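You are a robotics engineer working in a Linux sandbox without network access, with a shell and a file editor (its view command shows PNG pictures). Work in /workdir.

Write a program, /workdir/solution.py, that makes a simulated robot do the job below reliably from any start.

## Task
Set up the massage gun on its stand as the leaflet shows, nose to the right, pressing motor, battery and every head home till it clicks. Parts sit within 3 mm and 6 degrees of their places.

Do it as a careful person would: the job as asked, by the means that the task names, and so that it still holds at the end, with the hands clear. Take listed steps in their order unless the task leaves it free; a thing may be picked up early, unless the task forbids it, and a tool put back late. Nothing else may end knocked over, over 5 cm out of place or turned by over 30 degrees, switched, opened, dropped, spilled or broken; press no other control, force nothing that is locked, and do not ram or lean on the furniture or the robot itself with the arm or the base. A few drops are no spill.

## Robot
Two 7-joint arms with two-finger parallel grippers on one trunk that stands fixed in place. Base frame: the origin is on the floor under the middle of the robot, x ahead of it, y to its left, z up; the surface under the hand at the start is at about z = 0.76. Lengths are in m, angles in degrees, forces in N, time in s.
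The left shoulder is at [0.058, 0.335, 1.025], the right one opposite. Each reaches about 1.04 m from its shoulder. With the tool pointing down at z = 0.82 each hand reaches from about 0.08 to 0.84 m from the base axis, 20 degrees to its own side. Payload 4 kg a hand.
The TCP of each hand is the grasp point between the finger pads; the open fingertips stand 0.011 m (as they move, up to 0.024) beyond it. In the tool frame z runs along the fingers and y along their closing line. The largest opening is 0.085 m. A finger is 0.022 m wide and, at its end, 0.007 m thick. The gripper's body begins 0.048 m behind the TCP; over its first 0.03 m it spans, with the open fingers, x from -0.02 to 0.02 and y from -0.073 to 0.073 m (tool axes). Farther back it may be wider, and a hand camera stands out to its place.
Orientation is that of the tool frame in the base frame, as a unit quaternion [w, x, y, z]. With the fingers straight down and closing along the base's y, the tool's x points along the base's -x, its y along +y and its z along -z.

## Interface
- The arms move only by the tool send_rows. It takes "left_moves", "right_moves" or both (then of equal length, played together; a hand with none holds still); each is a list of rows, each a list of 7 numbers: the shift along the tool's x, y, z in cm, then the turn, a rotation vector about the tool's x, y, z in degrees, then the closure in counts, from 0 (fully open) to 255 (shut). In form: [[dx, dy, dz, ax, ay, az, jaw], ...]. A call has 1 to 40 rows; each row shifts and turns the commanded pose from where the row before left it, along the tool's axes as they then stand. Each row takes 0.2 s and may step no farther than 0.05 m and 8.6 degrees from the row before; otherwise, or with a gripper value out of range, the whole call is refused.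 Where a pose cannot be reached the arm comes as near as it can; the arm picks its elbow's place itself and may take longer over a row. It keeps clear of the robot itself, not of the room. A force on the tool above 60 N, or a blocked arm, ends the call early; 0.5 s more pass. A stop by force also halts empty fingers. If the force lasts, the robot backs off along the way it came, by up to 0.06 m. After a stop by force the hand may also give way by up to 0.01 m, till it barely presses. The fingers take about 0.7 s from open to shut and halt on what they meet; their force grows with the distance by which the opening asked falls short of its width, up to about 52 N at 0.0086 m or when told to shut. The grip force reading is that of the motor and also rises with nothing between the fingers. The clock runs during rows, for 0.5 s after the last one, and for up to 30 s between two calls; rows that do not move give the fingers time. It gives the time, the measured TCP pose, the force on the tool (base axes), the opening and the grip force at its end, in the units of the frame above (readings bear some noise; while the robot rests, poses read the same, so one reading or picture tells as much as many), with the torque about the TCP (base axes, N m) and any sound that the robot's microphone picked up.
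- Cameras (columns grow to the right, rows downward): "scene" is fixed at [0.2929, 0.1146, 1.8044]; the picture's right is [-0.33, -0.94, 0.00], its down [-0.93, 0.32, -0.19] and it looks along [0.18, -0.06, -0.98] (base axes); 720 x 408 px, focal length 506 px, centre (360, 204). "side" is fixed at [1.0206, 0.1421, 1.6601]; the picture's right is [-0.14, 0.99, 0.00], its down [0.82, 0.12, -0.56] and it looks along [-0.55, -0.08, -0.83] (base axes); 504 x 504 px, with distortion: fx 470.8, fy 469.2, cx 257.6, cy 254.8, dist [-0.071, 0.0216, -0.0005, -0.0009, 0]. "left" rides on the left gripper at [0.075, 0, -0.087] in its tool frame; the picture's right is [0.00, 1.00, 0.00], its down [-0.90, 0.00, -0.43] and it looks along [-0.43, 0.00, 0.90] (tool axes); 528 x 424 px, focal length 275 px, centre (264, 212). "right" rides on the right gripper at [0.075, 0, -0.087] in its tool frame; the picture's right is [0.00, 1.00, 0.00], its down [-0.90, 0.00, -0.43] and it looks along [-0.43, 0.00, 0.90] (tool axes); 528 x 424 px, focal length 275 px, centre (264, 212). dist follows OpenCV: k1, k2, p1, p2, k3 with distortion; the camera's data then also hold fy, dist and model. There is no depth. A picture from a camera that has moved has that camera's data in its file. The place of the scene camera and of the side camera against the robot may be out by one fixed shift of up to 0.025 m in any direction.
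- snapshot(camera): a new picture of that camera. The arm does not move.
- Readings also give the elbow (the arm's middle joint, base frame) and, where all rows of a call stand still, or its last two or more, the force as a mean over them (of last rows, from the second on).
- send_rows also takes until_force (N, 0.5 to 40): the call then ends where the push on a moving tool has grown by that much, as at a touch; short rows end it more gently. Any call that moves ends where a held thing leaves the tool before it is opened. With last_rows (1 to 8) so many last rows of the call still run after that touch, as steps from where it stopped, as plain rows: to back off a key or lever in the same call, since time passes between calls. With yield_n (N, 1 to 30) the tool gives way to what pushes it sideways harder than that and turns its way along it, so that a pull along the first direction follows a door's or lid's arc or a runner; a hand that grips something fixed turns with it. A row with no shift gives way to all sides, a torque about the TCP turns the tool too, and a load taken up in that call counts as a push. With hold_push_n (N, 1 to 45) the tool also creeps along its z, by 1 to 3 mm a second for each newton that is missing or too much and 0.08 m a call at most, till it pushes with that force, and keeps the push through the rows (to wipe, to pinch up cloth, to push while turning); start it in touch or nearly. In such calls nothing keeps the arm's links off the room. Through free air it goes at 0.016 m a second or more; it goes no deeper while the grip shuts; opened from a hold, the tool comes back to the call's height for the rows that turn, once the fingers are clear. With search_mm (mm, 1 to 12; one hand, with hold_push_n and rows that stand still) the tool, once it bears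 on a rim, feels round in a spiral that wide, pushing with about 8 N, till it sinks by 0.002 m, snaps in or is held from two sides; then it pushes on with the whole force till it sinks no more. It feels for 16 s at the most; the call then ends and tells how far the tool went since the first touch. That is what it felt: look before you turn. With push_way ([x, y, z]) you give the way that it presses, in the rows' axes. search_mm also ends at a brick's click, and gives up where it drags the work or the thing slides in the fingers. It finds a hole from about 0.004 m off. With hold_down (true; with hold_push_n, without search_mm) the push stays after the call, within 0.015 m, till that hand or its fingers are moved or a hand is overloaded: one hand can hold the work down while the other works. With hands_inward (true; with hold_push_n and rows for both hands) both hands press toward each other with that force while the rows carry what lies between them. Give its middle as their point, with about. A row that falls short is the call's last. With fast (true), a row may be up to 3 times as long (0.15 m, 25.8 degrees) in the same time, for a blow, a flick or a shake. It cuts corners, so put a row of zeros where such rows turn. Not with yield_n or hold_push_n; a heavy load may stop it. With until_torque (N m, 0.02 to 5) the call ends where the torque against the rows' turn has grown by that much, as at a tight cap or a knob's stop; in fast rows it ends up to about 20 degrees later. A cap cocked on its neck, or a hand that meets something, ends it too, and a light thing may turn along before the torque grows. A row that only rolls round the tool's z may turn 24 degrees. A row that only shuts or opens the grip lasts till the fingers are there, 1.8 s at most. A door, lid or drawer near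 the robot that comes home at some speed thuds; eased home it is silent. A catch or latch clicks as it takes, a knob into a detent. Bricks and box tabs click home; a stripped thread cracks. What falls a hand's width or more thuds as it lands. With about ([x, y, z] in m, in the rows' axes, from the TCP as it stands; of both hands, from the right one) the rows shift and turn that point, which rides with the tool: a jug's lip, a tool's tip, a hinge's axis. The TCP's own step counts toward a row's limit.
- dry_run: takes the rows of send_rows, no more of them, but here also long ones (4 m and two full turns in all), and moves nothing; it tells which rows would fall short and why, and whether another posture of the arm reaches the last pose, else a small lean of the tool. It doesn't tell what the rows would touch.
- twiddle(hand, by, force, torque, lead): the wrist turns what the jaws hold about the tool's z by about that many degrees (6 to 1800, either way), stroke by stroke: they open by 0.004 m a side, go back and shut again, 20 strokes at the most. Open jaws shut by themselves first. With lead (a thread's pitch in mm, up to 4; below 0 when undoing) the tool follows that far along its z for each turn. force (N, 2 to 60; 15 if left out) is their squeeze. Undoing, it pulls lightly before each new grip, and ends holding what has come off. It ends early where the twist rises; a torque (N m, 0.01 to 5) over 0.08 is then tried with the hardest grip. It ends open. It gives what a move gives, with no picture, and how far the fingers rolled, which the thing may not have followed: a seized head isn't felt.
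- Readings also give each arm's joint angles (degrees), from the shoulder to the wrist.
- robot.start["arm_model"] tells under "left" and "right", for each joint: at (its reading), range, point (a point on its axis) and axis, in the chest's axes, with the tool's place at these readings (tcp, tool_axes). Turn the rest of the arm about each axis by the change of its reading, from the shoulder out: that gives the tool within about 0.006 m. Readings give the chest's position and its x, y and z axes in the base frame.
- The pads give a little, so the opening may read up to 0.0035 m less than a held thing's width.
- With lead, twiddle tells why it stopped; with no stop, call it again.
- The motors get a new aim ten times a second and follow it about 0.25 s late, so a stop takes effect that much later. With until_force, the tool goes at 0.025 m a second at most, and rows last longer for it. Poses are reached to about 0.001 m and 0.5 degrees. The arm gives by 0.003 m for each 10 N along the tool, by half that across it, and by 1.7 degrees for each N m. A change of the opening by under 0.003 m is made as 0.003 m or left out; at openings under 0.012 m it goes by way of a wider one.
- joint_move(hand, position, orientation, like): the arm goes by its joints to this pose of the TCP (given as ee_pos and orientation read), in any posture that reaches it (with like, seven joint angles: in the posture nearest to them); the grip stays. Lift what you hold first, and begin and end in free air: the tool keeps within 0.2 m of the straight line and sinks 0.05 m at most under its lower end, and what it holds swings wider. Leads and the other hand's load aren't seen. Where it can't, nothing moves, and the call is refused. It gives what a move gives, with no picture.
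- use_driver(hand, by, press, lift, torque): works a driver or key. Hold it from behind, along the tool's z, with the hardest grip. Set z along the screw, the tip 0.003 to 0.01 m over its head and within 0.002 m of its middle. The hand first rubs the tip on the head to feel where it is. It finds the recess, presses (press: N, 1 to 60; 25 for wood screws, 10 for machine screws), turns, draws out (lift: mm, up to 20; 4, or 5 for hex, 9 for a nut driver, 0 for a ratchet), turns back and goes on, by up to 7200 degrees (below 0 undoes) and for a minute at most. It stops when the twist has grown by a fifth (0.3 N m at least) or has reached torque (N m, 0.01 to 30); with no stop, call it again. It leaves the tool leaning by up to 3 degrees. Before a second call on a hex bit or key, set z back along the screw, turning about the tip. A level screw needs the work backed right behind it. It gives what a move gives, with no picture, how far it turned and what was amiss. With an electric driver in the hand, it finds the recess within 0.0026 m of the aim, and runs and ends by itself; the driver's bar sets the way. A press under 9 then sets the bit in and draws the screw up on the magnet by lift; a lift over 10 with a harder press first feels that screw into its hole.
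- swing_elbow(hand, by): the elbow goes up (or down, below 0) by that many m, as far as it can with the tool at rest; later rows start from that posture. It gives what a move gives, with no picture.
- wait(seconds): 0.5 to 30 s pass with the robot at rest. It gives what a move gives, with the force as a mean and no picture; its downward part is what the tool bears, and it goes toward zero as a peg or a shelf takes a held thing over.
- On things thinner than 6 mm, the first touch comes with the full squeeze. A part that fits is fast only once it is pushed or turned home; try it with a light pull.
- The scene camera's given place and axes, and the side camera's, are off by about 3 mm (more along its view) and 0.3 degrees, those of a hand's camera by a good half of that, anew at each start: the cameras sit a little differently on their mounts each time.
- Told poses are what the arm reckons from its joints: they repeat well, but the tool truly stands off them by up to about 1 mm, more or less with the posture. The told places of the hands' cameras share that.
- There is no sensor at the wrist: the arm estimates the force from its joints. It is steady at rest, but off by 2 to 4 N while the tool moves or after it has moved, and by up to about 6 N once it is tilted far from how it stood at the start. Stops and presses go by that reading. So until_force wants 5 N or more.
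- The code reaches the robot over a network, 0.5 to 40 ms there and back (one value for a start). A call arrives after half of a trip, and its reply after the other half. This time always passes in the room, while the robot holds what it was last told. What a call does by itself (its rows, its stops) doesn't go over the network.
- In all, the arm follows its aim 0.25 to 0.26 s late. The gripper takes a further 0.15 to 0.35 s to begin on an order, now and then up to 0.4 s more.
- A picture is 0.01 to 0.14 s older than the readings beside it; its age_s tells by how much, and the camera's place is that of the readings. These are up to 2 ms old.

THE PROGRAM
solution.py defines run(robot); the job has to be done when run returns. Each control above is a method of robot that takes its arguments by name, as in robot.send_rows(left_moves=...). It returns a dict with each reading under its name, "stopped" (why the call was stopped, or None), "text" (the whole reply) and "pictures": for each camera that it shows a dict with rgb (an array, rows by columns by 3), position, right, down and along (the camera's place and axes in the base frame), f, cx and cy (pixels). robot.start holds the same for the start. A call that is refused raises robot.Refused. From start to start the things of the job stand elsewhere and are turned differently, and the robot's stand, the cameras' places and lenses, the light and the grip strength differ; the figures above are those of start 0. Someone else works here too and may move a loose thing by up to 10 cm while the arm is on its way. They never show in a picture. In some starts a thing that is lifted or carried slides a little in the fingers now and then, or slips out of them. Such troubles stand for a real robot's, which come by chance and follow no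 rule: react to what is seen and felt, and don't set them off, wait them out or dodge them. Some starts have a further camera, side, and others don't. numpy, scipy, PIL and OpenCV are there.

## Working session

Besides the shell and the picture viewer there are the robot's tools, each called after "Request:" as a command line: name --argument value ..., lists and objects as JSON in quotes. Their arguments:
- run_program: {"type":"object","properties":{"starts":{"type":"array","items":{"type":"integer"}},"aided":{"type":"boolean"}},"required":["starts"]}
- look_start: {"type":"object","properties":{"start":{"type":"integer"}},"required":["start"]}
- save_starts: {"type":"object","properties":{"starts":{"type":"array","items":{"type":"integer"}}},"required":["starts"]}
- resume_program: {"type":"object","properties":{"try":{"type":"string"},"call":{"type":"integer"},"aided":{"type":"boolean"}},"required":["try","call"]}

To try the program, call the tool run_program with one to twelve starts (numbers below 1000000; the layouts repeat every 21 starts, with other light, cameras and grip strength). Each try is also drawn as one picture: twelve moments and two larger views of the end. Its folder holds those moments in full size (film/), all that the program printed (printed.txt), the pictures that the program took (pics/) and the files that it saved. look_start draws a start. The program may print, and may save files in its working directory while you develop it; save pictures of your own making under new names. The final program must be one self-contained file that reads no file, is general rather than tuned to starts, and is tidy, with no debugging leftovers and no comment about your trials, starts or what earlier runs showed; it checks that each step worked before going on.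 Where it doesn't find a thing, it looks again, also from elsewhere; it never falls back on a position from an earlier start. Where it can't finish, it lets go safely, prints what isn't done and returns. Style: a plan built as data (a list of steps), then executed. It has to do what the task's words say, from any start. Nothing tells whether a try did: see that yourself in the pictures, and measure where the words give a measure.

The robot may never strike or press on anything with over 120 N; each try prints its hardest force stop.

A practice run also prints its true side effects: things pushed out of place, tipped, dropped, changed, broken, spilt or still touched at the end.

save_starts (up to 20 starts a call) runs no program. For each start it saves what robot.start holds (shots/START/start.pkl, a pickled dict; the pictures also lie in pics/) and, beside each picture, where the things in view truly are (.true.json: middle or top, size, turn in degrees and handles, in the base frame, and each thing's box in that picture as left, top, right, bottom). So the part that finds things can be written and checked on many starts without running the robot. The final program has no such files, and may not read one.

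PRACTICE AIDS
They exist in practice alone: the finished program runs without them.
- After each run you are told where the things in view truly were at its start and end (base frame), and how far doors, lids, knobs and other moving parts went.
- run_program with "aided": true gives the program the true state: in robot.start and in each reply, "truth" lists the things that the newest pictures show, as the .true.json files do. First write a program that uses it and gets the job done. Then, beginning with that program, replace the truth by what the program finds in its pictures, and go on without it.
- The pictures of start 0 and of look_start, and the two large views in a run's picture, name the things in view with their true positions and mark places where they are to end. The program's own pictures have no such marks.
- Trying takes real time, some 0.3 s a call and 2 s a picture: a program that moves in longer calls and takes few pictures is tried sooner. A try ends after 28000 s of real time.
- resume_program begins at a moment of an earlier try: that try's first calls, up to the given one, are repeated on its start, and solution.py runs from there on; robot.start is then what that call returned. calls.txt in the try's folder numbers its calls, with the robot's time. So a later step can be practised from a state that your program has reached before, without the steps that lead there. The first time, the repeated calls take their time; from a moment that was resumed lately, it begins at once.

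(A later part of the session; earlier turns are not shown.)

```bash
cd /workdir; wc -l src/*; cat mk.sh; cat src/d_rig.py
```

```text
   201 src/a_geometry.py
   306 src/b_models.py
   462 src/c_vision.py
   279 src/d_rig.py
   290 src/e_grasp.py
   238 src/f_eyes.py
    93 src/f_fitting.py
   425 src/g_job.py
  2294 total
#!/bin/bash
# mk.sh [extra dev files...] : builds solution.py
cd /workdir
python3 - "$@" <<'P'
import sys,glob
parts=[open(f).read().rstrip('\n') for f in sorted(glob.glob('src/[a-z]_*.py'))]
s='\n\n\n'.join(parts)+'\n'
for f in sys.argv[1:]: s+=open(f).read()
open('solution.py','w').write(s)
compile(s,'solution.py','exec')
P
wc -l solution.py
# ---------------------------------------------------------------- moving

ARM_RADIUS = 0.06
PARKING = {"left": (0.42, 0.5, 1.1), "right": (0.42, -0.5, 1.1)}
FIXTURES = [
    Body("table", [block((330, 1500), (-1500, 1500), (-100, 0))], shift([0, 0, TABLE_Z])),
    Body("trunk", [block((-200, 190), (-480, 480), (500, 770)), block((-120, 30), (-70, 70), (700, 1900))],
         np.eye(4)),
]


def other(side):
    return SIDES[1 - SIDES.index(side)]


def between(start, end, shares):
    """Poses on the straight way from one pose to another."""
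    step = twist_of(inverse(start) @ end)
    return np.array([start @ twist(step * share) for share in shares])


class Rig:
    """The robot, what it holds and what it knows to stand around it."""

    def __init__(self, robot):
        self.robot, self.now = robot, robot.start
        chest = np.array(self.now["chest position"])
        self.arms = {side: Arm(self.now["arm_model"][side], chest) for side in SIDES}
        self.lenses = {side: Lens() for side in SIDES}
        self.aims = {side: self.tool(side) for side in SIDES}
        self.jaws = {side: 0 for side in SIDES}
        self.loads = {}
        self.world = {}
        self.clicks = 0
        self.random = np.random.default_rng(0)

    def tool(self, side):
        w, x, y, z = self.now[side + "_orientation"]
        return pose_of(Rotation.from_quat([x, y, z, w]).as_matrix(), self.now[side + "_ee_pos"])

    def posture(self, side):
        return np.radians(self.now[side + "_joint angles"])

    def width(self, side):
        return float(np.clip(self.now[side + "_width"], 0, WIDEST))

    def force(self, side):
        return np.array(self.now[side + "_contact_force"])

    def hand(self, side, tool=None):
        solids = hand_model(round(self.width(side) / MM))[0]
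        return Body("hand", solids, self.tool(side) if tool is None else tool)

    def pads(self, side):
        return self.tool(side) @ shift((fingertip(self.width(side)) - 0.008) * Z)

    def load(self, side):
        """The held part where it is now."""
        return self.loads[side].at(self.tool(side) @ self.loads[side].pose)

    def limb(self, side, posture=None):
        """An arm with its hand and its load, as bodies; or the bare arm in another posture."""
        if posture is not None:
            return [self.hand(side, self.arms[side].forward(posture[None])[0][0])] + self.arms[side].links(posture)
        held = [self.load(side)] if side in self.loads else []
        return [self.hand(side)] + self.arms[side].links(self.posture(side)) + held

    def in_sight(self, side):
        """What a hand's camera may see of the robot: its own fingers and palm, and the other arm."""
        hand = self.hand(side)
        held = [self.load(side)] if side in self.loads else []
        return [Body("hand", hand.solids[:7], hand.pose), *held, *self.limb(other(side))]

    def things(self, without=()):
        return FIXTURES + [body for name, body in self.world.items() if name not in without]

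    def call(self, control, **arguments):
        try:
            self.now = getattr(self.robot, control)(**arguments)
        except self.robot.Refused as refusal:
            raise Trouble(f"{control} was refused: {refusal}") from refusal
        self.clicks += any(sound in self.now["text"].partition("heard")[2] for sound in ("snap", "click"))
        return self.now

    def settle(self, seconds=0.5):
        return self.call("wait", seconds=seconds)

    def picture(self, side):
        self.settle()
        return View(self.robot.snapshot(camera=side)["pictures"][side], self.lenses[side], self.in_sight(side))

    def grip(self, side, width):
        """Drives the fingers to an opening; 0 is the hardest grip."""
        self.jaws[side] = int(np.clip(round((WIDEST - width) / WIDTH_PER_COUNT), 0, 255))
        self.call("send_rows", **{side + "_moves": [[0.0] * 6 + [self.jaws[side]]]})
        return self.width(side)

    def rows(self, side, poses):
        steps = [twist_of(inverse(a) @ b) for a, b in zip([self.aims[side], *poses], poses)]
        return [[*map(float, s[:3] * 100), *map(float, np.degrees(s[3:])), self.jaws[side]] for s in steps]

    def follow(self, paths, **options):
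        """Leads one hand or both through poses; tells whether they got to the end."""
        moves = {side + "_moves": self.rows(side, poses) for side, poses in paths.items()}
        reply = self.call("send_rows", **moves, **options)
        arrived = not reply["stopped"] and "out of reach" not in reply["text"]
        for side, poses in paths.items():
            self.aims[side] = poses[-1] if arrived else self.tool(side)
        return arrived

    def slide(self, side, goal, stride=0.015, **options):
        """Moves a hand along a straight line; tells whether it got to the end."""
        step = twist_of(inverse(self.aims[side]) @ goal)
        count = int(min(40, 1 + max(np.linalg.norm(step[:3]) / stride, np.linalg.norm(step[3:]) / 0.08)))
        return self.follow({side: between(self.aims[side], goal, np.arange(1, count + 1) / count)}, **options)

    def nudge(self, side, offset, stride=0.015, **options):
        return self.slide(side, shift(offset) @ self.aims[side], stride, **options)

    def relax(self, *sides):
        """Takes the force off some hands, which stay where they are."""
        self.follow({side: between(self.aims[side], self.tool(side), np.arange(1, 6) / 5) for side in sides})

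    def room(self, side, postures, bodies, reach=0.02):
        """The room around an arm, its hand and its load in each of a stack of postures."""
        arm = self.arms[side]
        tools = arm.forward(postures)[0]
        room = np.minimum(hand_clearance(bodies, tools, self.width(side), reach),
                          clearance(bodies, arm.bones(postures), reach + ARM_RADIUS) - ARM_RADIUS)
        if side in self.loads:
            load = self.loads[side]
            room = np.minimum(room, clearance(bodies, moved(tools @ load.pose, load.corners[::3]), reach))
        return room

    def leg_is_clear(self, side, start, end, margins):
        count = int(np.abs(end - start).max() / 0.03) + 3
        postures = np.linspace(start, end, count)
        for sample in (postures[count // 2::5], postures):
            least_room, least_gap = margins(sample)
            if (self.room(side, sample, self.things()) < least_room).any():
                return False
            if (self.room(side, sample, self.limb(other(side)), 0.04) < least_gap).any():
                return False
        return True

    def route(self, side, goal):
        """Postures by which an arm gets to a posture without touching anything, or None."""
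        arm, start = self.arms[side], self.posture(side)
        ends = np.array([start, goal])
        rooms = np.array([self.room(side, ends, self.things()), self.room(side, ends, self.limb(other(side)), 0.04)])
        if (rooms[:, 1] <= [0, 0.025]).any():
            return None

        def margins(wanted, postures):
            """The room asked of things and of the other arm; near a cramped end, little more than there is."""
            places = arm.forward(np.vstack([ends, postures]))[0][:, :3, 3]
            distances = np.linalg.norm(places[2:] - places[:2, None], axis=-1)
            ramps = (rooms - 0.2 * np.abs(rooms) - MM)[..., None] + 0.1 * distances
            return np.minimum(ramps.min(1), [[wanted], [0.015 + wanted]])

        def displaced(posture, offset=0 * Z, back=0.0):
            tool = arm.forward(posture[None])[0][0]
            return arm.solve(shift(offset) @ tool @ shift(-back * Z), posture)

        def detours():
            yield []
            for height in (0.03, 0.06, 0.1, 0.16, 0.24):
                ups = [displaced(posture, height * Z - height / 4 * X) for posture in (start, ends.mean(0), goal)]
                backs = [displaced(posture, back=height) for posture in ends]
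                yield from ([ups[1]], [ups[0]], [ups[2]], [ups[0], ups[2]], ups, backs[:1], backs[1:], backs)
            for _ in range(25):
                outs = [displaced(posture, self.random.normal(0.06 * Z, 0.04), 0.03) for posture in ends]
                middle = ends.mean(0) + self.random.normal(0, 0.35, 7)
                yield [outs[0], np.clip(middle, arm.limits[:, 0] + 0.1, arm.limits[:, 1] - 0.1), outs[1]]

        for wanted in (0.015, 0.006):
            for vias in detours():
                stops = [start, *vias, goal]
                if all(stop is not None for stop in stops) and all(self.leg_is_clear(
                        side, a, b, functools.partial(margins, wanted)) for a, b in zip(stops, stops[1:])):
                    return stops
        return None

    def swing(self, side, start, end):
        """One leg of a route, in halves where the tool would sag or stray much; tells whether it ended as planned."""
        tools = self.arms[side].forward(np.linspace(start, end, 9))[0]
        way = tools[:, :3, 3]
        stray = np.linalg.norm(way - np.linspace(way[0], way[-1], 9), axis=1).max()
        if stray > 0.12 or way[:, 2].min() < way[[0, -1], 2].min() - 0.025:
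            return self.swing(side, start, (start + end) / 2) and self.swing(side, (start + end) / 2, end)
        x, y, z, w = Rotation.from_matrix(tools[-1, :3, :3]).as_quat().tolist()
        try:
            self.call("joint_move", hand=side, position=way[-1].tolist(), orientation=[w, x, y, z],
                      like=np.degrees(end).tolist())
        except Trouble:
            self.lead(side, start, end)
        arrived = np.linalg.norm(self.tool(side)[:3, 3] - way[-1]) < 0.005 and not self.now["stopped"]
        self.aims[side] = tools[-1] if arrived else self.tool(side)
        if self.now["stopped"]:
            raise Trouble(f"the {side} arm was stopped on its way")
        return arrived and np.abs(self.posture(side) - end).max() < 0.5

    def lead(self, side, start, end):
        """Leads the tool by rows along the way that it has between two postures."""
        tools = self.arms[side].forward(np.linspace(start, end, 17))[0]
        steps = np.array([twist_of(inverse(a) @ b) for a, b in zip(tools, tools[1:])])
        count = int(16 * max(np.linalg.norm(steps[:, :3], axis=1).max() / 0.025,
                             np.linalg.norm(steps[:, 3:], axis=1).max() / 0.09, np.abs(end - start).max() / 1.6)) + 2
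        tools = self.arms[side].forward(np.linspace(start, end, count))[0]
        if self.slide(side, tools[0]):
            all(self.follow({side: tools[first:first + 40]}) for first in range(1, count, 40))

    def effort(self, side, postures, start=None):
        """How far it is from a posture to others."""
        change = np.abs(postures - (self.posture(side) if start is None else start))
        return 0.25 * change.max(-1) + 0.05 * change.sum(-1)

    def reaches(self, side, tool, then=()):
        """Postures for a tool pose, easiest first, from which further poses can be reached too."""
        arm = self.arms[side]
        postures, strain = (v[0] for v in arm.postures(tool[None]))
        costs = strain + self.effort(side, postures)
        for i in np.argsort(costs)[:6]:
            posture = arm.solve(tool, postures[i]) if np.isfinite(costs[i]) else None
            if posture is not None and all(arm.solve(later, posture) is not None for later in then):
                yield posture

    def travel(self, side, tool, then=(), clear_way=True):
        """Takes a hand to a pose through free air; the other one makes way if it has to."""
        for _ in range(3):
            routes = (self.route(side, posture) for posture in itertools.islice(self.reaches(side, tool, then), 3))
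            stops = next(filter(None, routes), None)
            if stops is None:
                break
            if all(self.swing(side, start, end) for start, end in zip(stops, stops[1:])):
                return True
        return clear_way and self.make_way(side) and self.travel(side, tool, then, False)

    def make_way(self, side):
        """Gets the other arm out of an arm's way; tells whether that was still to be done and went well."""
        if np.linalg.norm(self.tool(other(side))[:3, 3] - PARKING[other(side)]) < 0.02:
            return False
        return self.park(other(side)) or self.park(side) and self.park(other(side))

    def park(self, side):
        """Takes a hand up and out to its own side."""
        tools = np.array([frame(direction(0, -pitch), direction(heading, 0), PARKING[side])
                          for heading in range(15, 360, 30) for pitch in (90, 60)])
        postures, strain = self.arms[side].postures(tools)
        order = np.argsort((strain + self.effort(side, postures)).min(1))
        return any(self.travel(side, tools[i], clear_way=False) for i in order[:4])

    def free_places(self, side, postures, keep_clear, clear_way):
        """The numbers of the postures in which an arm has room all round."""
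        checks = [(self.things(), 0.018), (keep_clear, 0.035), ([] if clear_way else self.limb(other(side)), 0.035)]
        for first in range(0, len(postures), 30):
            numbers = np.arange(first, min(first + 30, len(postures)))
            for bodies, margin in checks:
                if len(numbers):
                    numbers = numbers[self.room(side, postures[numbers], bodies, margin + MM) > margin]
            yield from numbers

    def look(self, sides, target, eyes, costs, keep_clear=(), clear_way=True):
        """A picture of a point from the handiest of some places."""
        cameras = [frame(target - eye, np.cross(target - eye, Z + 1e-3 * X), eye) @ turn(Z, roll) @ turn(X, -10)
                   for eye in eyes for roll in range(0, 360, 30)]
        tools = np.array(cameras) @ inverse(CAMERA_MOUNT)
        options = []
        for side in sides:
            postures, strain = self.arms[side].postures(tools)
            totals = np.repeat(costs, 12)[:, None] + 0.5 * strain + self.effort(side, postures)
            best = np.arange(len(tools)), totals.argmin(1)
            order = [i for i in np.argsort(totals[best])[:900] if np.isfinite(totals[best][i])]
            free = self.free_places(side, postures[best][order], keep_clear, clear_way)
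            options += [(totals[best][order[i]], side, order[i]) for i in itertools.islice(free, 6)]
        for number, (_, side, i) in enumerate(sorted(options)):
            if self.travel(side, tools[i], clear_way=clear_way and number < 2):
                return self.picture(side)
        raise Trouble("there is no place to look from")
```

```bash
cd /workdir; cat src/f_fitting.py
```

```text
# ------------------------------------------------------- fitting by touch

TOUCH_FORCE, SETTING_FORCE, LEANING_FORCE, HEAVING_FORCES = 9, 15, 27, (38, 50)
ARM_GIVE = 0.0012
PECKS = np.array([0 * Z] + [0.0017 * direction(azimuth, 0) for azimuth in (0, 180, 60, 240, 120, 300)]
                 + [0.0034 * direction(azimuth, 0) for azimuth in range(20, 380, 40)])
# How far a pushing hand may stray unheeded, and how far it is led back in one step (m and rad).
UNHEEDED, AMENDS = np.repeat([0.0005, 0.008], 3), np.repeat([0.002, 0.012], 3)


class Fitting:
    """A held part on its way into its socket; home is the tool's pose at the end of that way."""

    def __init__(self, rig, side, home):
        self.rig, self.side, self.home = rig, side, home
        self.name, self.clicks = rig.loads[side].name, rig.clicks
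        self.up, self.depth = place_of(self.name, rig.world)[:3, 2], SOCKETS[self.name][1] * MM
        self.braces = {}

    def brace(self, hand, motion):
        """Takes note of a hand that holds the work and has moved it a little."""
        self.braces[hand] = self.rig.tool(hand)
        self.home, self.up = motion @ self.home, motion[:3, :3] @ self.up

    def above(self, height, aside=0):
        return shift(height * self.up + aside) @ self.home

    def rise(self, hand, pose):
        return (self.rig.tool(hand)[:3, 3] - pose[:3, 3]) @ self.up

    def gap(self):
        """How far the part still has to go."""
        return self.rise(self.side, self.home) - sum(self.rise(*brace) for brace in self.braces.items())

    def is_in(self):
        return self.gap() < self.depth - 0.004

    def is_home(self):
        return abs(self.gap()) < 0.003 if self.name == "handle" else self.rig.clicks > self.clicks

    def force(self):
        return max(np.linalg.norm(self.rig.force(hand)) for hand in (self.side, *self.braces))

    def enter(self):
        """Lowers the part into its socket, trying round about if it meets the rim; tells whether it is in."""
        for aside in PECKS @ frame(self.up, X + Y, 0)[:3, :3].T:
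            if self.is_in():
                break
            self.rig.slide(self.side, self.above(self.depth + 0.005, aside))
            self.rig.slide(self.side, self.above(-TOUCH_FORCE * ARM_GIVE, aside), 0.002, until_force=TOUCH_FORCE)
        return self.is_in()

    def lean(self, tracks, force):
        """Builds up a push step by step; tells whether the part still bears it squarely, short of home.

        The arms give, and not only along the push: each hand is led back to its track, and a brace pushes back.
        """
        rig = self.rig
        for _ in range(20):
            tracks[self.side] = shift(self.rise(self.side, tracks[self.side]) * self.up) @ tracks[self.side]
            errors = {hand: np.r_[track[:3, 3] - rig.tool(hand)[:3, 3], twist_of(track @ inverse(rig.tool(hand)))[3:]]
                      for hand, track in tracks.items()}
            if self.is_home() or self.gap() < -0.008 or max(np.linalg.norm(e[:3]) for e in errors.values()) > 0.007:
                return False
            if self.force() > force or self.rise(self.side, rig.aims[self.side]) > 0.024:
                return self.gap() < self.depth / 2
            paths = {}
            for hand, error in errors.items():
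                amends = twist(np.clip(error - np.clip(error, -UNHEEDED, UNHEEDED), -AMENDS, AMENDS))
                aim, step = rig.aims[hand], 0.003 * self.up * (1 if hand in self.braces else -1)
                paths[hand] = [pose_of(amends[:3, :3] @ aim[:3, :3], aim[:3, 3] + amends[:3, 3] + step)]
            if not rig.follow(paths):
                break
        return False

    def heave(self, force):
        """Raises the push to a force in one go, since an arm that dwells on a hard push counts as blocked."""
        rig, present = self.rig, max(self.force(), 15)
        shares = 1 + np.arange(1, 17) * 3 / present
        rig.follow({hand: between(rig.tool(hand), rig.aims[hand], shares) for hand in (self.side, *self.braces)},
                   until_force=max(force - present, 5))

    def press(self):
        """Pushes the part ever harder till it clicks or, if it has no click, till it bottoms."""
        tracks = {self.side: self.rig.tool(self.side), **self.braces}
        if self.name == "handle":
            self.lean(tracks, SETTING_FORCE)
        else:
            for force in HEAVING_FORCES:
                if not self.lean(tracks, LEANING_FORCE):
                    break
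                self.heave(force)
        self.rig.relax(*tracks)
```

```bash
cd /workdir; cat src/g_job.py
```

```text
# ----------------------------------------------------------------- the job

ATTEMPTS = 9
TOLERANCE = (0.003, 6)
PIN, PIN_DEPTH = fingertip(0) - 0.006, 6
PIN_LEANS = ((50, 18), (75, 20), (60, 9), (0, 10), (0, 0))
STAND_PLACE = (0, -24, BOARD_HEIGHT)


def deviation(pose, goal, part):
    """How far a part at a pose is from a goal, in m and in degrees."""
    error = inverse(nearest_alike(goal, part.at(pose))) @ pose
    return np.linalg.norm(moved(error, part.middle) - part.middle), np.degrees(np.linalg.norm(twist_of(error)[3:]))


class Job:
    """The steps of the plan, and the handling that they share."""

    def __init__(self, robot):
        self.rig = Rig(robot)
        self.eyes, self.world = Eyes(self.rig), self.rig.world
        self.failed_grips = []
        self.doubted = {}
        self.outdated = False
        self.homed = set()
        self.offers = 0

    # Taking and leaving things.

    def grasp(self, move, views):
        """Comes up to a part, makes sure that it is still there and closes on it."""
        rig, side, part = self.rig, move.side, self.world[move.name]
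        tool = part.pose @ move.grip
        rig.grip(side, move.opening)
        if not rig.travel(side, backed_off(tool, Z, move.run_up), [tool, shift(move.lift) @ tool],
                          clear_way=other(side) not in rig.loads):
            self.failed_grips.append(tool)
            raise Trouble(f"there is no way to the {part.name}")
        view = rig.picture(side)
        found = fit([settled(part)], [*views, view], self.eyes.others(part.name), FINE[2:])[0].body
        evidence = find_edges(found, view, self.eyes.others(part.name), 2 * MM).evidence
        if len(evidence) > 10 and evidence.mean() < 0 and not (
                part.name in self.doubted and apart(self.doubted[part.name], part) < 0.005):
            self.doubted[part.name] = part
            rig.nudge(side, 0.04 * Z, until_force=TOUCH_FORCE)
            raise Trouble(f"the {part.name} isn't where it was")
        self.eyes.update(found)
        tool = view.as_told(found.pose) @ move.grip
        rig.slide(side, backed_off(tool, Z, move.run_up))
        rig.slide(side, tool, 0.005, until_force=TOUCH_FORCE)
        there = np.linalg.norm(rig.tool(side)[:3, 3] - tool[:3, 3]) < 0.004
        if not there or abs(rig.grip(side, 0) - move.width) > 0.006:
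            self.failed_grips.append(tool)
            self.let_go(side, Z, move.opening)
            raise Trouble(f"the fingers missed the {part.name}")

    def take(self, move, views):
        rig, side = self.rig, move.side
        self.grasp(move, views)
        if not rig.nudge(side, move.lift, 0.005, until_force=25) and self.holds(side):
            self.failed_grips.append(rig.tool(side))
            rig.slide(side, self.world[move.name].pose @ move.grip, 0.005, until_force=TOUCH_FORCE)
            self.let_go(side, Z, move.opening)
            raise Trouble(f"the {move.name} doesn't come free")
        rig.loads[side] = self.world.pop(move.name).at(inverse(move.grip))
        self.expect_load(side)

    def shove(self, move):
        """Pushes a part aside with shut fingers."""
        rig, side, part = self.rig, move.side, self.world[move.name]
        rig.grip(side, 0)
        if not rig.travel(side, backed_off(move.tool, Z), [move.tool, shift(move.offset) @ move.tool]):
            raise Trouble(f"there is no way to the {part.name}")
        if rig.slide(side, move.tool, 0.005, until_force=TOUCH_FORCE):
            rig.nudge(side, move.offset + 0.004 * unit(move.offset), 0.003, until_force=TOUCH_FORCE)
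            self.world[part.name] = part.at(shift(move.offset) @ part.pose)
        rig.slide(side, backed_off(rig.tool(side), Z), 0.005, until_force=15)
        rig.grip(side, WIDEST / 2)

    def holds(self, side):
        self.rig.settle()
        return self.rig.width(side) > 0.008

    def expect_load(self, side):
        if not self.holds(side):
            raise Trouble(f"the {self.rig.loads[side].name} has slipped out of the fingers")

    def let_go(self, side, up, opening):
        """Opens the fingers and draws them back."""
        rig = self.rig
        rig.relax(side)
        rig.grip(side, opening)
        rig.slide(side, backed_off(rig.aims[side], up), 0.005, until_force=15)

    def release(self, side, up, extra):
        part = self.rig.load(side)
        self.let_go(side, up, self.rig.width(side) + extra)
        del self.rig.loads[side]
        self.world[part.name] = part

    def carry(self, side, goal, up):
        """Takes the held part to just short of a goal; gives the tool's pose at the goal, or None."""
        tool = Planner(self.rig, self.rig.load(side)).setting(side, goal, up)
        if tool is None or not self.rig.travel(side, shift(BACK_OFF * up) @ tool, [tool]):
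            return None
        self.expect_load(side)
        return tool

    def lay_down(self, side, first_choice=()):
        """Leaves the held part in the open."""
        planner = Planner(self.rig, self.rig.load(side))
        for rest in itertools.chain(first_choice, planner.rests(), planner.rests(makeshift=True)):
            tool = self.carry(side, rest, Z)
            if tool is not None:
                self.rig.slide(side, shift(0.012 * Z) @ tool, 0.005, until_force=TOUCH_FORCE)
                if not self.rig.now["stopped"]:
                    self.rig.slide(side, shift(-0.02 * Z) @ tool, 0.0015, until_force=6)
                self.expect_load(side)
                self.release(side, Z, 0.02)
                return
        raise Trouble(f"there is nowhere to leave the {self.rig.loads[side].name}")

    # Putting a part in its place.

    def watch(self, side, place):
        """Pictures of a held part over its socket, by its own hand and, if it finds a place, by the other.

        The other looks across the ways in which the part's tip can swing between the pads.
        """
        rig, part = self.rig, self.rig.load(side)
        views = [rig.picture(side)]
        mouth = place @ shift(SOCKETS[part.name][1] * MM * Z)
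        rim = [0.015 * direction(azimuth, 0) + 0.002 * Z for azimuth in range(0, 360, 60)]
        points = np.vstack([moved(mouth, rim), moved(part.pose, rim), moved(part.pose, np.add(rim, 0.02 * Z))])
        lowered = rig.hand(side, shift(-BACK_OFF * place[:3, 2]) @ rig.tool(side))
        hiding, closing = self.eyes.others() + rig.limb(side)[:3] + [lowered], rig.tool(side)[:3, 1]
        for swing in [closing] * (part.name == "ball") + [np.cross(closing, part.pose[:3, 2])]:
            with contextlib.suppress(Trouble):
                views.append(self.eyes.close_view(points, [other(side)], 0.2, hiding, views, 15, swing,
                                                  keep_clear=[lowered, LITTER], clear_way=False))
        return views

    def line_up(self, side, views, guess):
        """Measures the held part and its socket; gives the tool's pose with the part home."""
        rig, part = self.rig, self.rig.load(side)
        held, host = self.eyes.measure(side, views, guess)
        if host.quality < 0:
            self.outdated = True
            raise Trouble(f"the {host.body.name} isn't where it was")
        if held.quality < -0.2:
            raise Trouble(f"the {part.name} can't be made out in the fingers")
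        seen = part.at(views[0].as_told(held.body.pose))
        rig.loads[side] = part.at(inverse(rig.tool(side)) @ seen.pose)
        distance, angle = deviation(seen.pose, part.pose, part)
        if distance > 0.005 or angle > 8:
            raise Trouble(f"the {part.name} has slid in the fingers")
        return nearest_alike(views[0].as_told(place_of(part.name, self.world)), seen) @ inverse(rig.loads[side].pose)

    def steady(self, sides, hands=(), aim=True):
        """Takes hold of the seated motor and may point its nose the right way; gives the hand that holds it."""
        rig, motor = self.rig, self.world["motor"]
        move = Planner(rig, motor, besides=hands).best(motor.pose, Z, sides)
        if move is None:
            raise Trouble("there is no room to hold the motor")
        self.grasp(move._replace(lift=0 * Z), [])
        held, heading = self.world["motor"].pose, self.world["stand"].pose[:3, 0]
        if aim:
            goal, pose = (frame(pose[:3, 2], heading, pose[:3, 3]) for pose in (held, motor.pose))
            rig.slide(move.side, goal @ inverse(held) @ rig.aims[move.side], until_force=15)
        self.eyes.update(motor.at(pose) if aim else motor)
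        return move.side

    def drive(self, fitting):
        """Gets the held part into its socket, presses it home and lets go of it.

        One that stands well in its socket but doesn't click is left there, to be taken by another grip.
        """
        rig, side, name = self.rig, fitting.side, fitting.name
        try:
            if name == "ball":
                before = self.world["motor"].pose
                brace = self.steady([other(side)], [rig.hand(side, fitting.home), rig.hand(side)], not fitting.is_in())
                fitting.brace(brace, self.world["motor"].pose @ inverse(before))
            if not fitting.enter():
                raise Trouble(f"the {name} doesn't find its way in")
            fitting.press()
            is_home = fitting.is_home()
            if is_home or fitting.gap() < fitting.depth / 2:
                self.release(side, fitting.up, RELEASE)
            if not is_home:
                raise Trouble(f"the {name} doesn't go home")
        except Trouble:
            if side in rig.loads:
                self.pull_back(fitting)
            raise
        finally:
            for brace in fitting.braces:
                self.let_go(brace, Z, WIDEST)
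        self.accept(name)

    def accept(self, name):
        """Takes note that a part is home."""
        self.homed.add(name)
        self.eyes.seated.append(name)
        self.eyes.update(self.world[name].at(nearest_alike(place_of(name, self.world), self.world[name])))

    def insert(self, side):
        """Takes the held part to its socket, lines it up and drives it home."""
        rig, name = self.rig, self.rig.loads[side].name
        place = place_of(name, self.world)
        if self.carry(side, place, place[:3, 2]) is None:
            self.lay_down(side)
            raise Trouble(f"the {name} can't be put in as it is held")
        views = self.watch(side, place)
        fitting = Fitting(rig, side, self.line_up(side, views, self.eyes.find_held(side, views)))
        try:
            rig.slide(side, fitting.above(fitting.depth + 0.009), 0.005, until_force=TOUCH_FORCE)
            views = [rig.picture(camera) for camera in (side, other(side))[:len(views)]]
            fitting.home = self.line_up(side, views, rig.load(side))
        except Trouble:
            self.pull_back(fitting)
            raise
        self.drive(fitting)

    def drive_in_place(self, name, sides, views):
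        """Takes hold of a part that sticks in its socket, and drives it home from there."""
        rig, part, place = self.rig, self.world[name], place_of(name, self.world)
        move = Planner(rig, part).best(part.pose, place[:3, 2], sides, self.failed_grips)
        if move is None:
            raise Trouble(f"no grasp gets at the {name}")
        self.grasp(move._replace(lift=0 * Z), views)
        self.failed_grips.append(rig.tool(move.side))
        part = self.world.pop(name)
        rig.loads[move.side] = part.at(inverse(move.grip))
        self.drive(Fitting(rig, move.side, shift(place[:3, 3] - part.pose[:3, 3]) @ rig.tool(move.side)))

    def pull_back(self, fitting):
        """Draws the held part away from its socket, or leaves it there if it sticks."""
        if fitting.name != "ball" or fitting.braces or not fitting.is_in():
            self.rig.slide(fitting.side, fitting.above(BACK_OFF), 0.005, until_force=20)
        if fitting.is_in() and self.holds(fitting.side):
            self.release(fitting.side, fitting.up, RELEASE)

    def advance(self, name):
        """One move towards getting a part home."""
        for side, load in list(self.rig.loads.items()):
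            if load.name == name and self.offers < 2:
                self.offers += 1
                return self.insert(side)
            self.lay_down(side)
        self.offers = 0
        views = self.eyes.inspect(name)
        sides = SIDES if name != "ball" else ["right" if self.world["motor"].pose[1, 0] < 0 else "left"]
        part, place = self.world[name], place_of(name, self.world)
        if np.linalg.norm(part.pose[:3, 3] - place[:3, 3]) < 0.016 and angle_between(part.pose[:3, 2], place[:3, 2]) < 20:
            if name in self.homed:
                return self.eyes.seated.append(name)
            if name == "ball":
                return self.drive_in_place(name, sides, views)
        move, direct = next_move(self.rig, name, sides, self.eyes.loose(), self.failed_grips)
        if move is None:
            raise Trouble(f"no grasp gets at the {name}")
        if isinstance(move, Shove):
            return self.shove(move)
        self.take(move, views if move.name == name else self.eyes.inspect(move.name))
        return self.insert(move.side) if direct else self.lay_down(move.side, [move.goal])

    def recover(self):
        for side in list(self.rig.loads):
            if not self.holds(side):
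                self.eyes.forget(self.rig.load(side))
                del self.rig.loads[side]
                self.rig.grip(side, WIDEST / 2)
        if self.outdated:
            self.outdated = False
            self.eyes.survey()

    # Turning the stand, with the shut fingers of both hands as pins in its two wells.

    def sweep(self, goal):
        """Poses by which the stand turns to a goal with most room around it."""
        stand, board = self.world["stand"], self.world["board"]
        bodies = self.rig.things(("stand", "board"))[1:] + [Body("holders", board.solids[1:], board.pose)]
        edge = stand.solids[0].skin(0.012)
        shares = np.linspace(0, 1, 61)
        turned = between(pose_of(stand.pose[:3, :3], 0), pose_of(goal[:3, :3], 0), shares)
        best, most = None, 0.003
        for u, v in itertools.product((0, -12, 12), (0, -12, 12, -24, -36, -48)):
            bulge = np.sqrt(np.abs(np.sin(np.pi * shares)))[:, None] * (board.pose[:3, :3] @ [u * MM, v * MM, 0])
            poses = turned.copy()
            poses[:, :3, 3] = np.linspace(stand.pose[:3, 3], goal[:3, 3], len(shares)) + bulge
            room = clearance(bodies, moved(poses[4:], edge)).min() - 0.05 * np.hypot(u, v) * MM
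            if room > most and moved(inverse(board.pose), poses[:, :3, 3])[:, 1].min() > -0.07:
                best, most = poses, room
        if best is None:
            raise Trouble("there is no room to turn the stand")
        return best

    def pin_paths(self, side, track):
        """Ways to lead shut fingers along a track: the tool's poses, and the arm's postures at some of them."""
        rig, sign = self.rig, 1 if side == "left" else -1
        for (inward, lean), outward in itertools.product(PIN_LEANS, (90, 60, 120, 30, 150, 0, 180)):
            attitude = frame(direction(-inward * sign, lean - 90), direction(outward * sign, 0), 0) @ shift(-PIN * Z)
            path = np.array([shift(point) @ attitude for point in track])
            if hand_clearance(rig.things(["stand"]), path, 0).min() > 0.008:
                for posture in itertools.islice(rig.reaches(side, shift(BACK_OFF * Z) @ path[0], path[::7]), 1):
                    yield path, [rig.arms[side].solve(tool, posture) for tool in path[::7]]

    def poise(self, wells):
        """Takes the hands to above the wells; gives paths for them along as much of the wells' way as has room."""
        rig = self.rig
        for side in SIDES:
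            rig.park(side)
            rig.grip(side, 0)
        for share in (1, 0.6, 0.3):
            tracks = wells[np.linspace(0, share * (len(wells) - 1), 36).round().astype(int)].swapaxes(0, 1)
            for (left, lefts), (right, rights) in itertools.product(*map(self.pin_paths, SIDES, tracks)):
                paths = dict(zip(SIDES, (left, right)))
                if all(rig.room("right", b[None], rig.limb("left", a), 0.04)[0] > 0.03 for a, b in zip(lefts, rights)):
                    if not all(rig.travel(side, shift(BACK_OFF * Z) @ path[0], path[::7], clear_way=False)
                               for side, path in paths.items()):
                        break
                    return paths
        raise Trouble("there is no way to the stand's wells")

    def swivel(self, goal):
        """Turns the stand towards a goal, as far as that goes without crossing the hands; gives about its pose."""
        rig, poses = self.rig, self.sweep(goal)
        wells = moved(poses, [(x * MM, y * MM, (STAND_HEIGHT - PIN_DEPTH) * MM) for x, y, _ in WELLS.values()])
        wells = wells[:, np.argsort(-wells[len(poses) // 4, :, 1])]
        crossed = (wells[:, 0, 1] - wells[:, 1, 1] < -0.02) & (np.arange(len(poses)) > len(poses) // 4)
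        paths = self.poise(wells[:crossed.argmax()] if crossed.any() else wells)
        try:
            for side, path in paths.items():
                rig.slide(side, path[0], 0.005, until_force=12)
                if rig.tool(side)[2, 3] - path[0][2, 3] > 0.005:
                    raise Trouble("the fingers missed the stand's wells")
            rig.follow(paths)
        finally:
            for side in SIDES:
                rig.relax(side)
                rig.nudge(side, BACK_OFF * Z, 0.005)
                rig.grip(side, WIDEST / 2)
        tips = [moved(rig.tool(side), PIN * Z) - BACK_OFF * Z for side in SIDES]
        return poses[np.linalg.norm(wells - tips, axis=-1).sum(-1).argmin()]

    # The steps.

    def survey(self, _):
        self.eyes.survey()

    def face(self, _):
        """Turns the stand round if it stands so that the gun's nose wouldn't point to the right."""
        if angle_between(self.world["stand"].pose[:3, 0], -Y) < 20:
            return
        goal = self.world["board"].pose @ shift(np.array(STAND_PLACE) * MM)
        for _ in range(5):
            try:
                self.eyes.follow_stand(self.swivel(goal))
            except Trouble:
                self.eyes.survey()
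            if angle_between(self.world["stand"].pose[:3, 0], -Y) < 10:
                return
        raise Trouble("it still stands askew")

    def install(self, name):
        """Gets a part home, and first what takes it if that has come adrift."""
        self.failed_grips.clear()
        trouble = "it took too many moves"
        for _ in range(ATTEMPTS):
            if name in self.eyes.seated:
                return
            if SOCKETS[name][0] not in ["stand", *self.eyes.seated]:
                self.install(SOCKETS[name][0])
            try:
                self.advance(name)
            except Trouble as latest:
                trouble = str(latest)
                self.recover()
        if name not in self.eyes.seated:
            raise Trouble(trouble)

    def mend(self, _):
        """Looks the set over, puts back what has come out and points the nose again if it has turned."""
        self.eyes.look_over()
        for name in PARTS:
            self.install(name)
        if angle_between(self.world["motor"].pose[:3, 0], self.world["stand"].pose[:3, 0]) > 3:
            self.let_go(self.steady(SIDES), Z, WIDEST)
            self.eyes.look_over()

    def withdraw(self, _):
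        for side in list(self.rig.loads):
            self.lay_down(side)
        for side in SIDES:
            self.rig.park(side)

    def check(self, _):
        amiss = [name for name in PARTS if name not in self.eyes.seated or np.greater(
            deviation(self.world[name].pose, place_of(name, self.world), self.world[name]), TOLERANCE).any()]
        if amiss:
            raise Trouble("out of place: " + ", ".join(amiss))


PLAN = [
    ("survey", "table"),
    ("face", "stand"),
    ("install", "battery"),
    ("install", "handle"),
    ("install", "motor"),
    ("install", "ball"),
    *(("install", head) for head in ("fork", "wedge", "thumb", "cushion", "bullet", "flat")),
    ("mend", "set"),
    ("withdraw", "hands"),
    ("check", "set"),
]


def run(robot):
    job = Job(robot)
    for action, thing in PLAN:
        try:
            getattr(job, action)(thing)
        except Exception as trouble:
            print(f"Not done: {action} the {thing} ({trouble}).")
```

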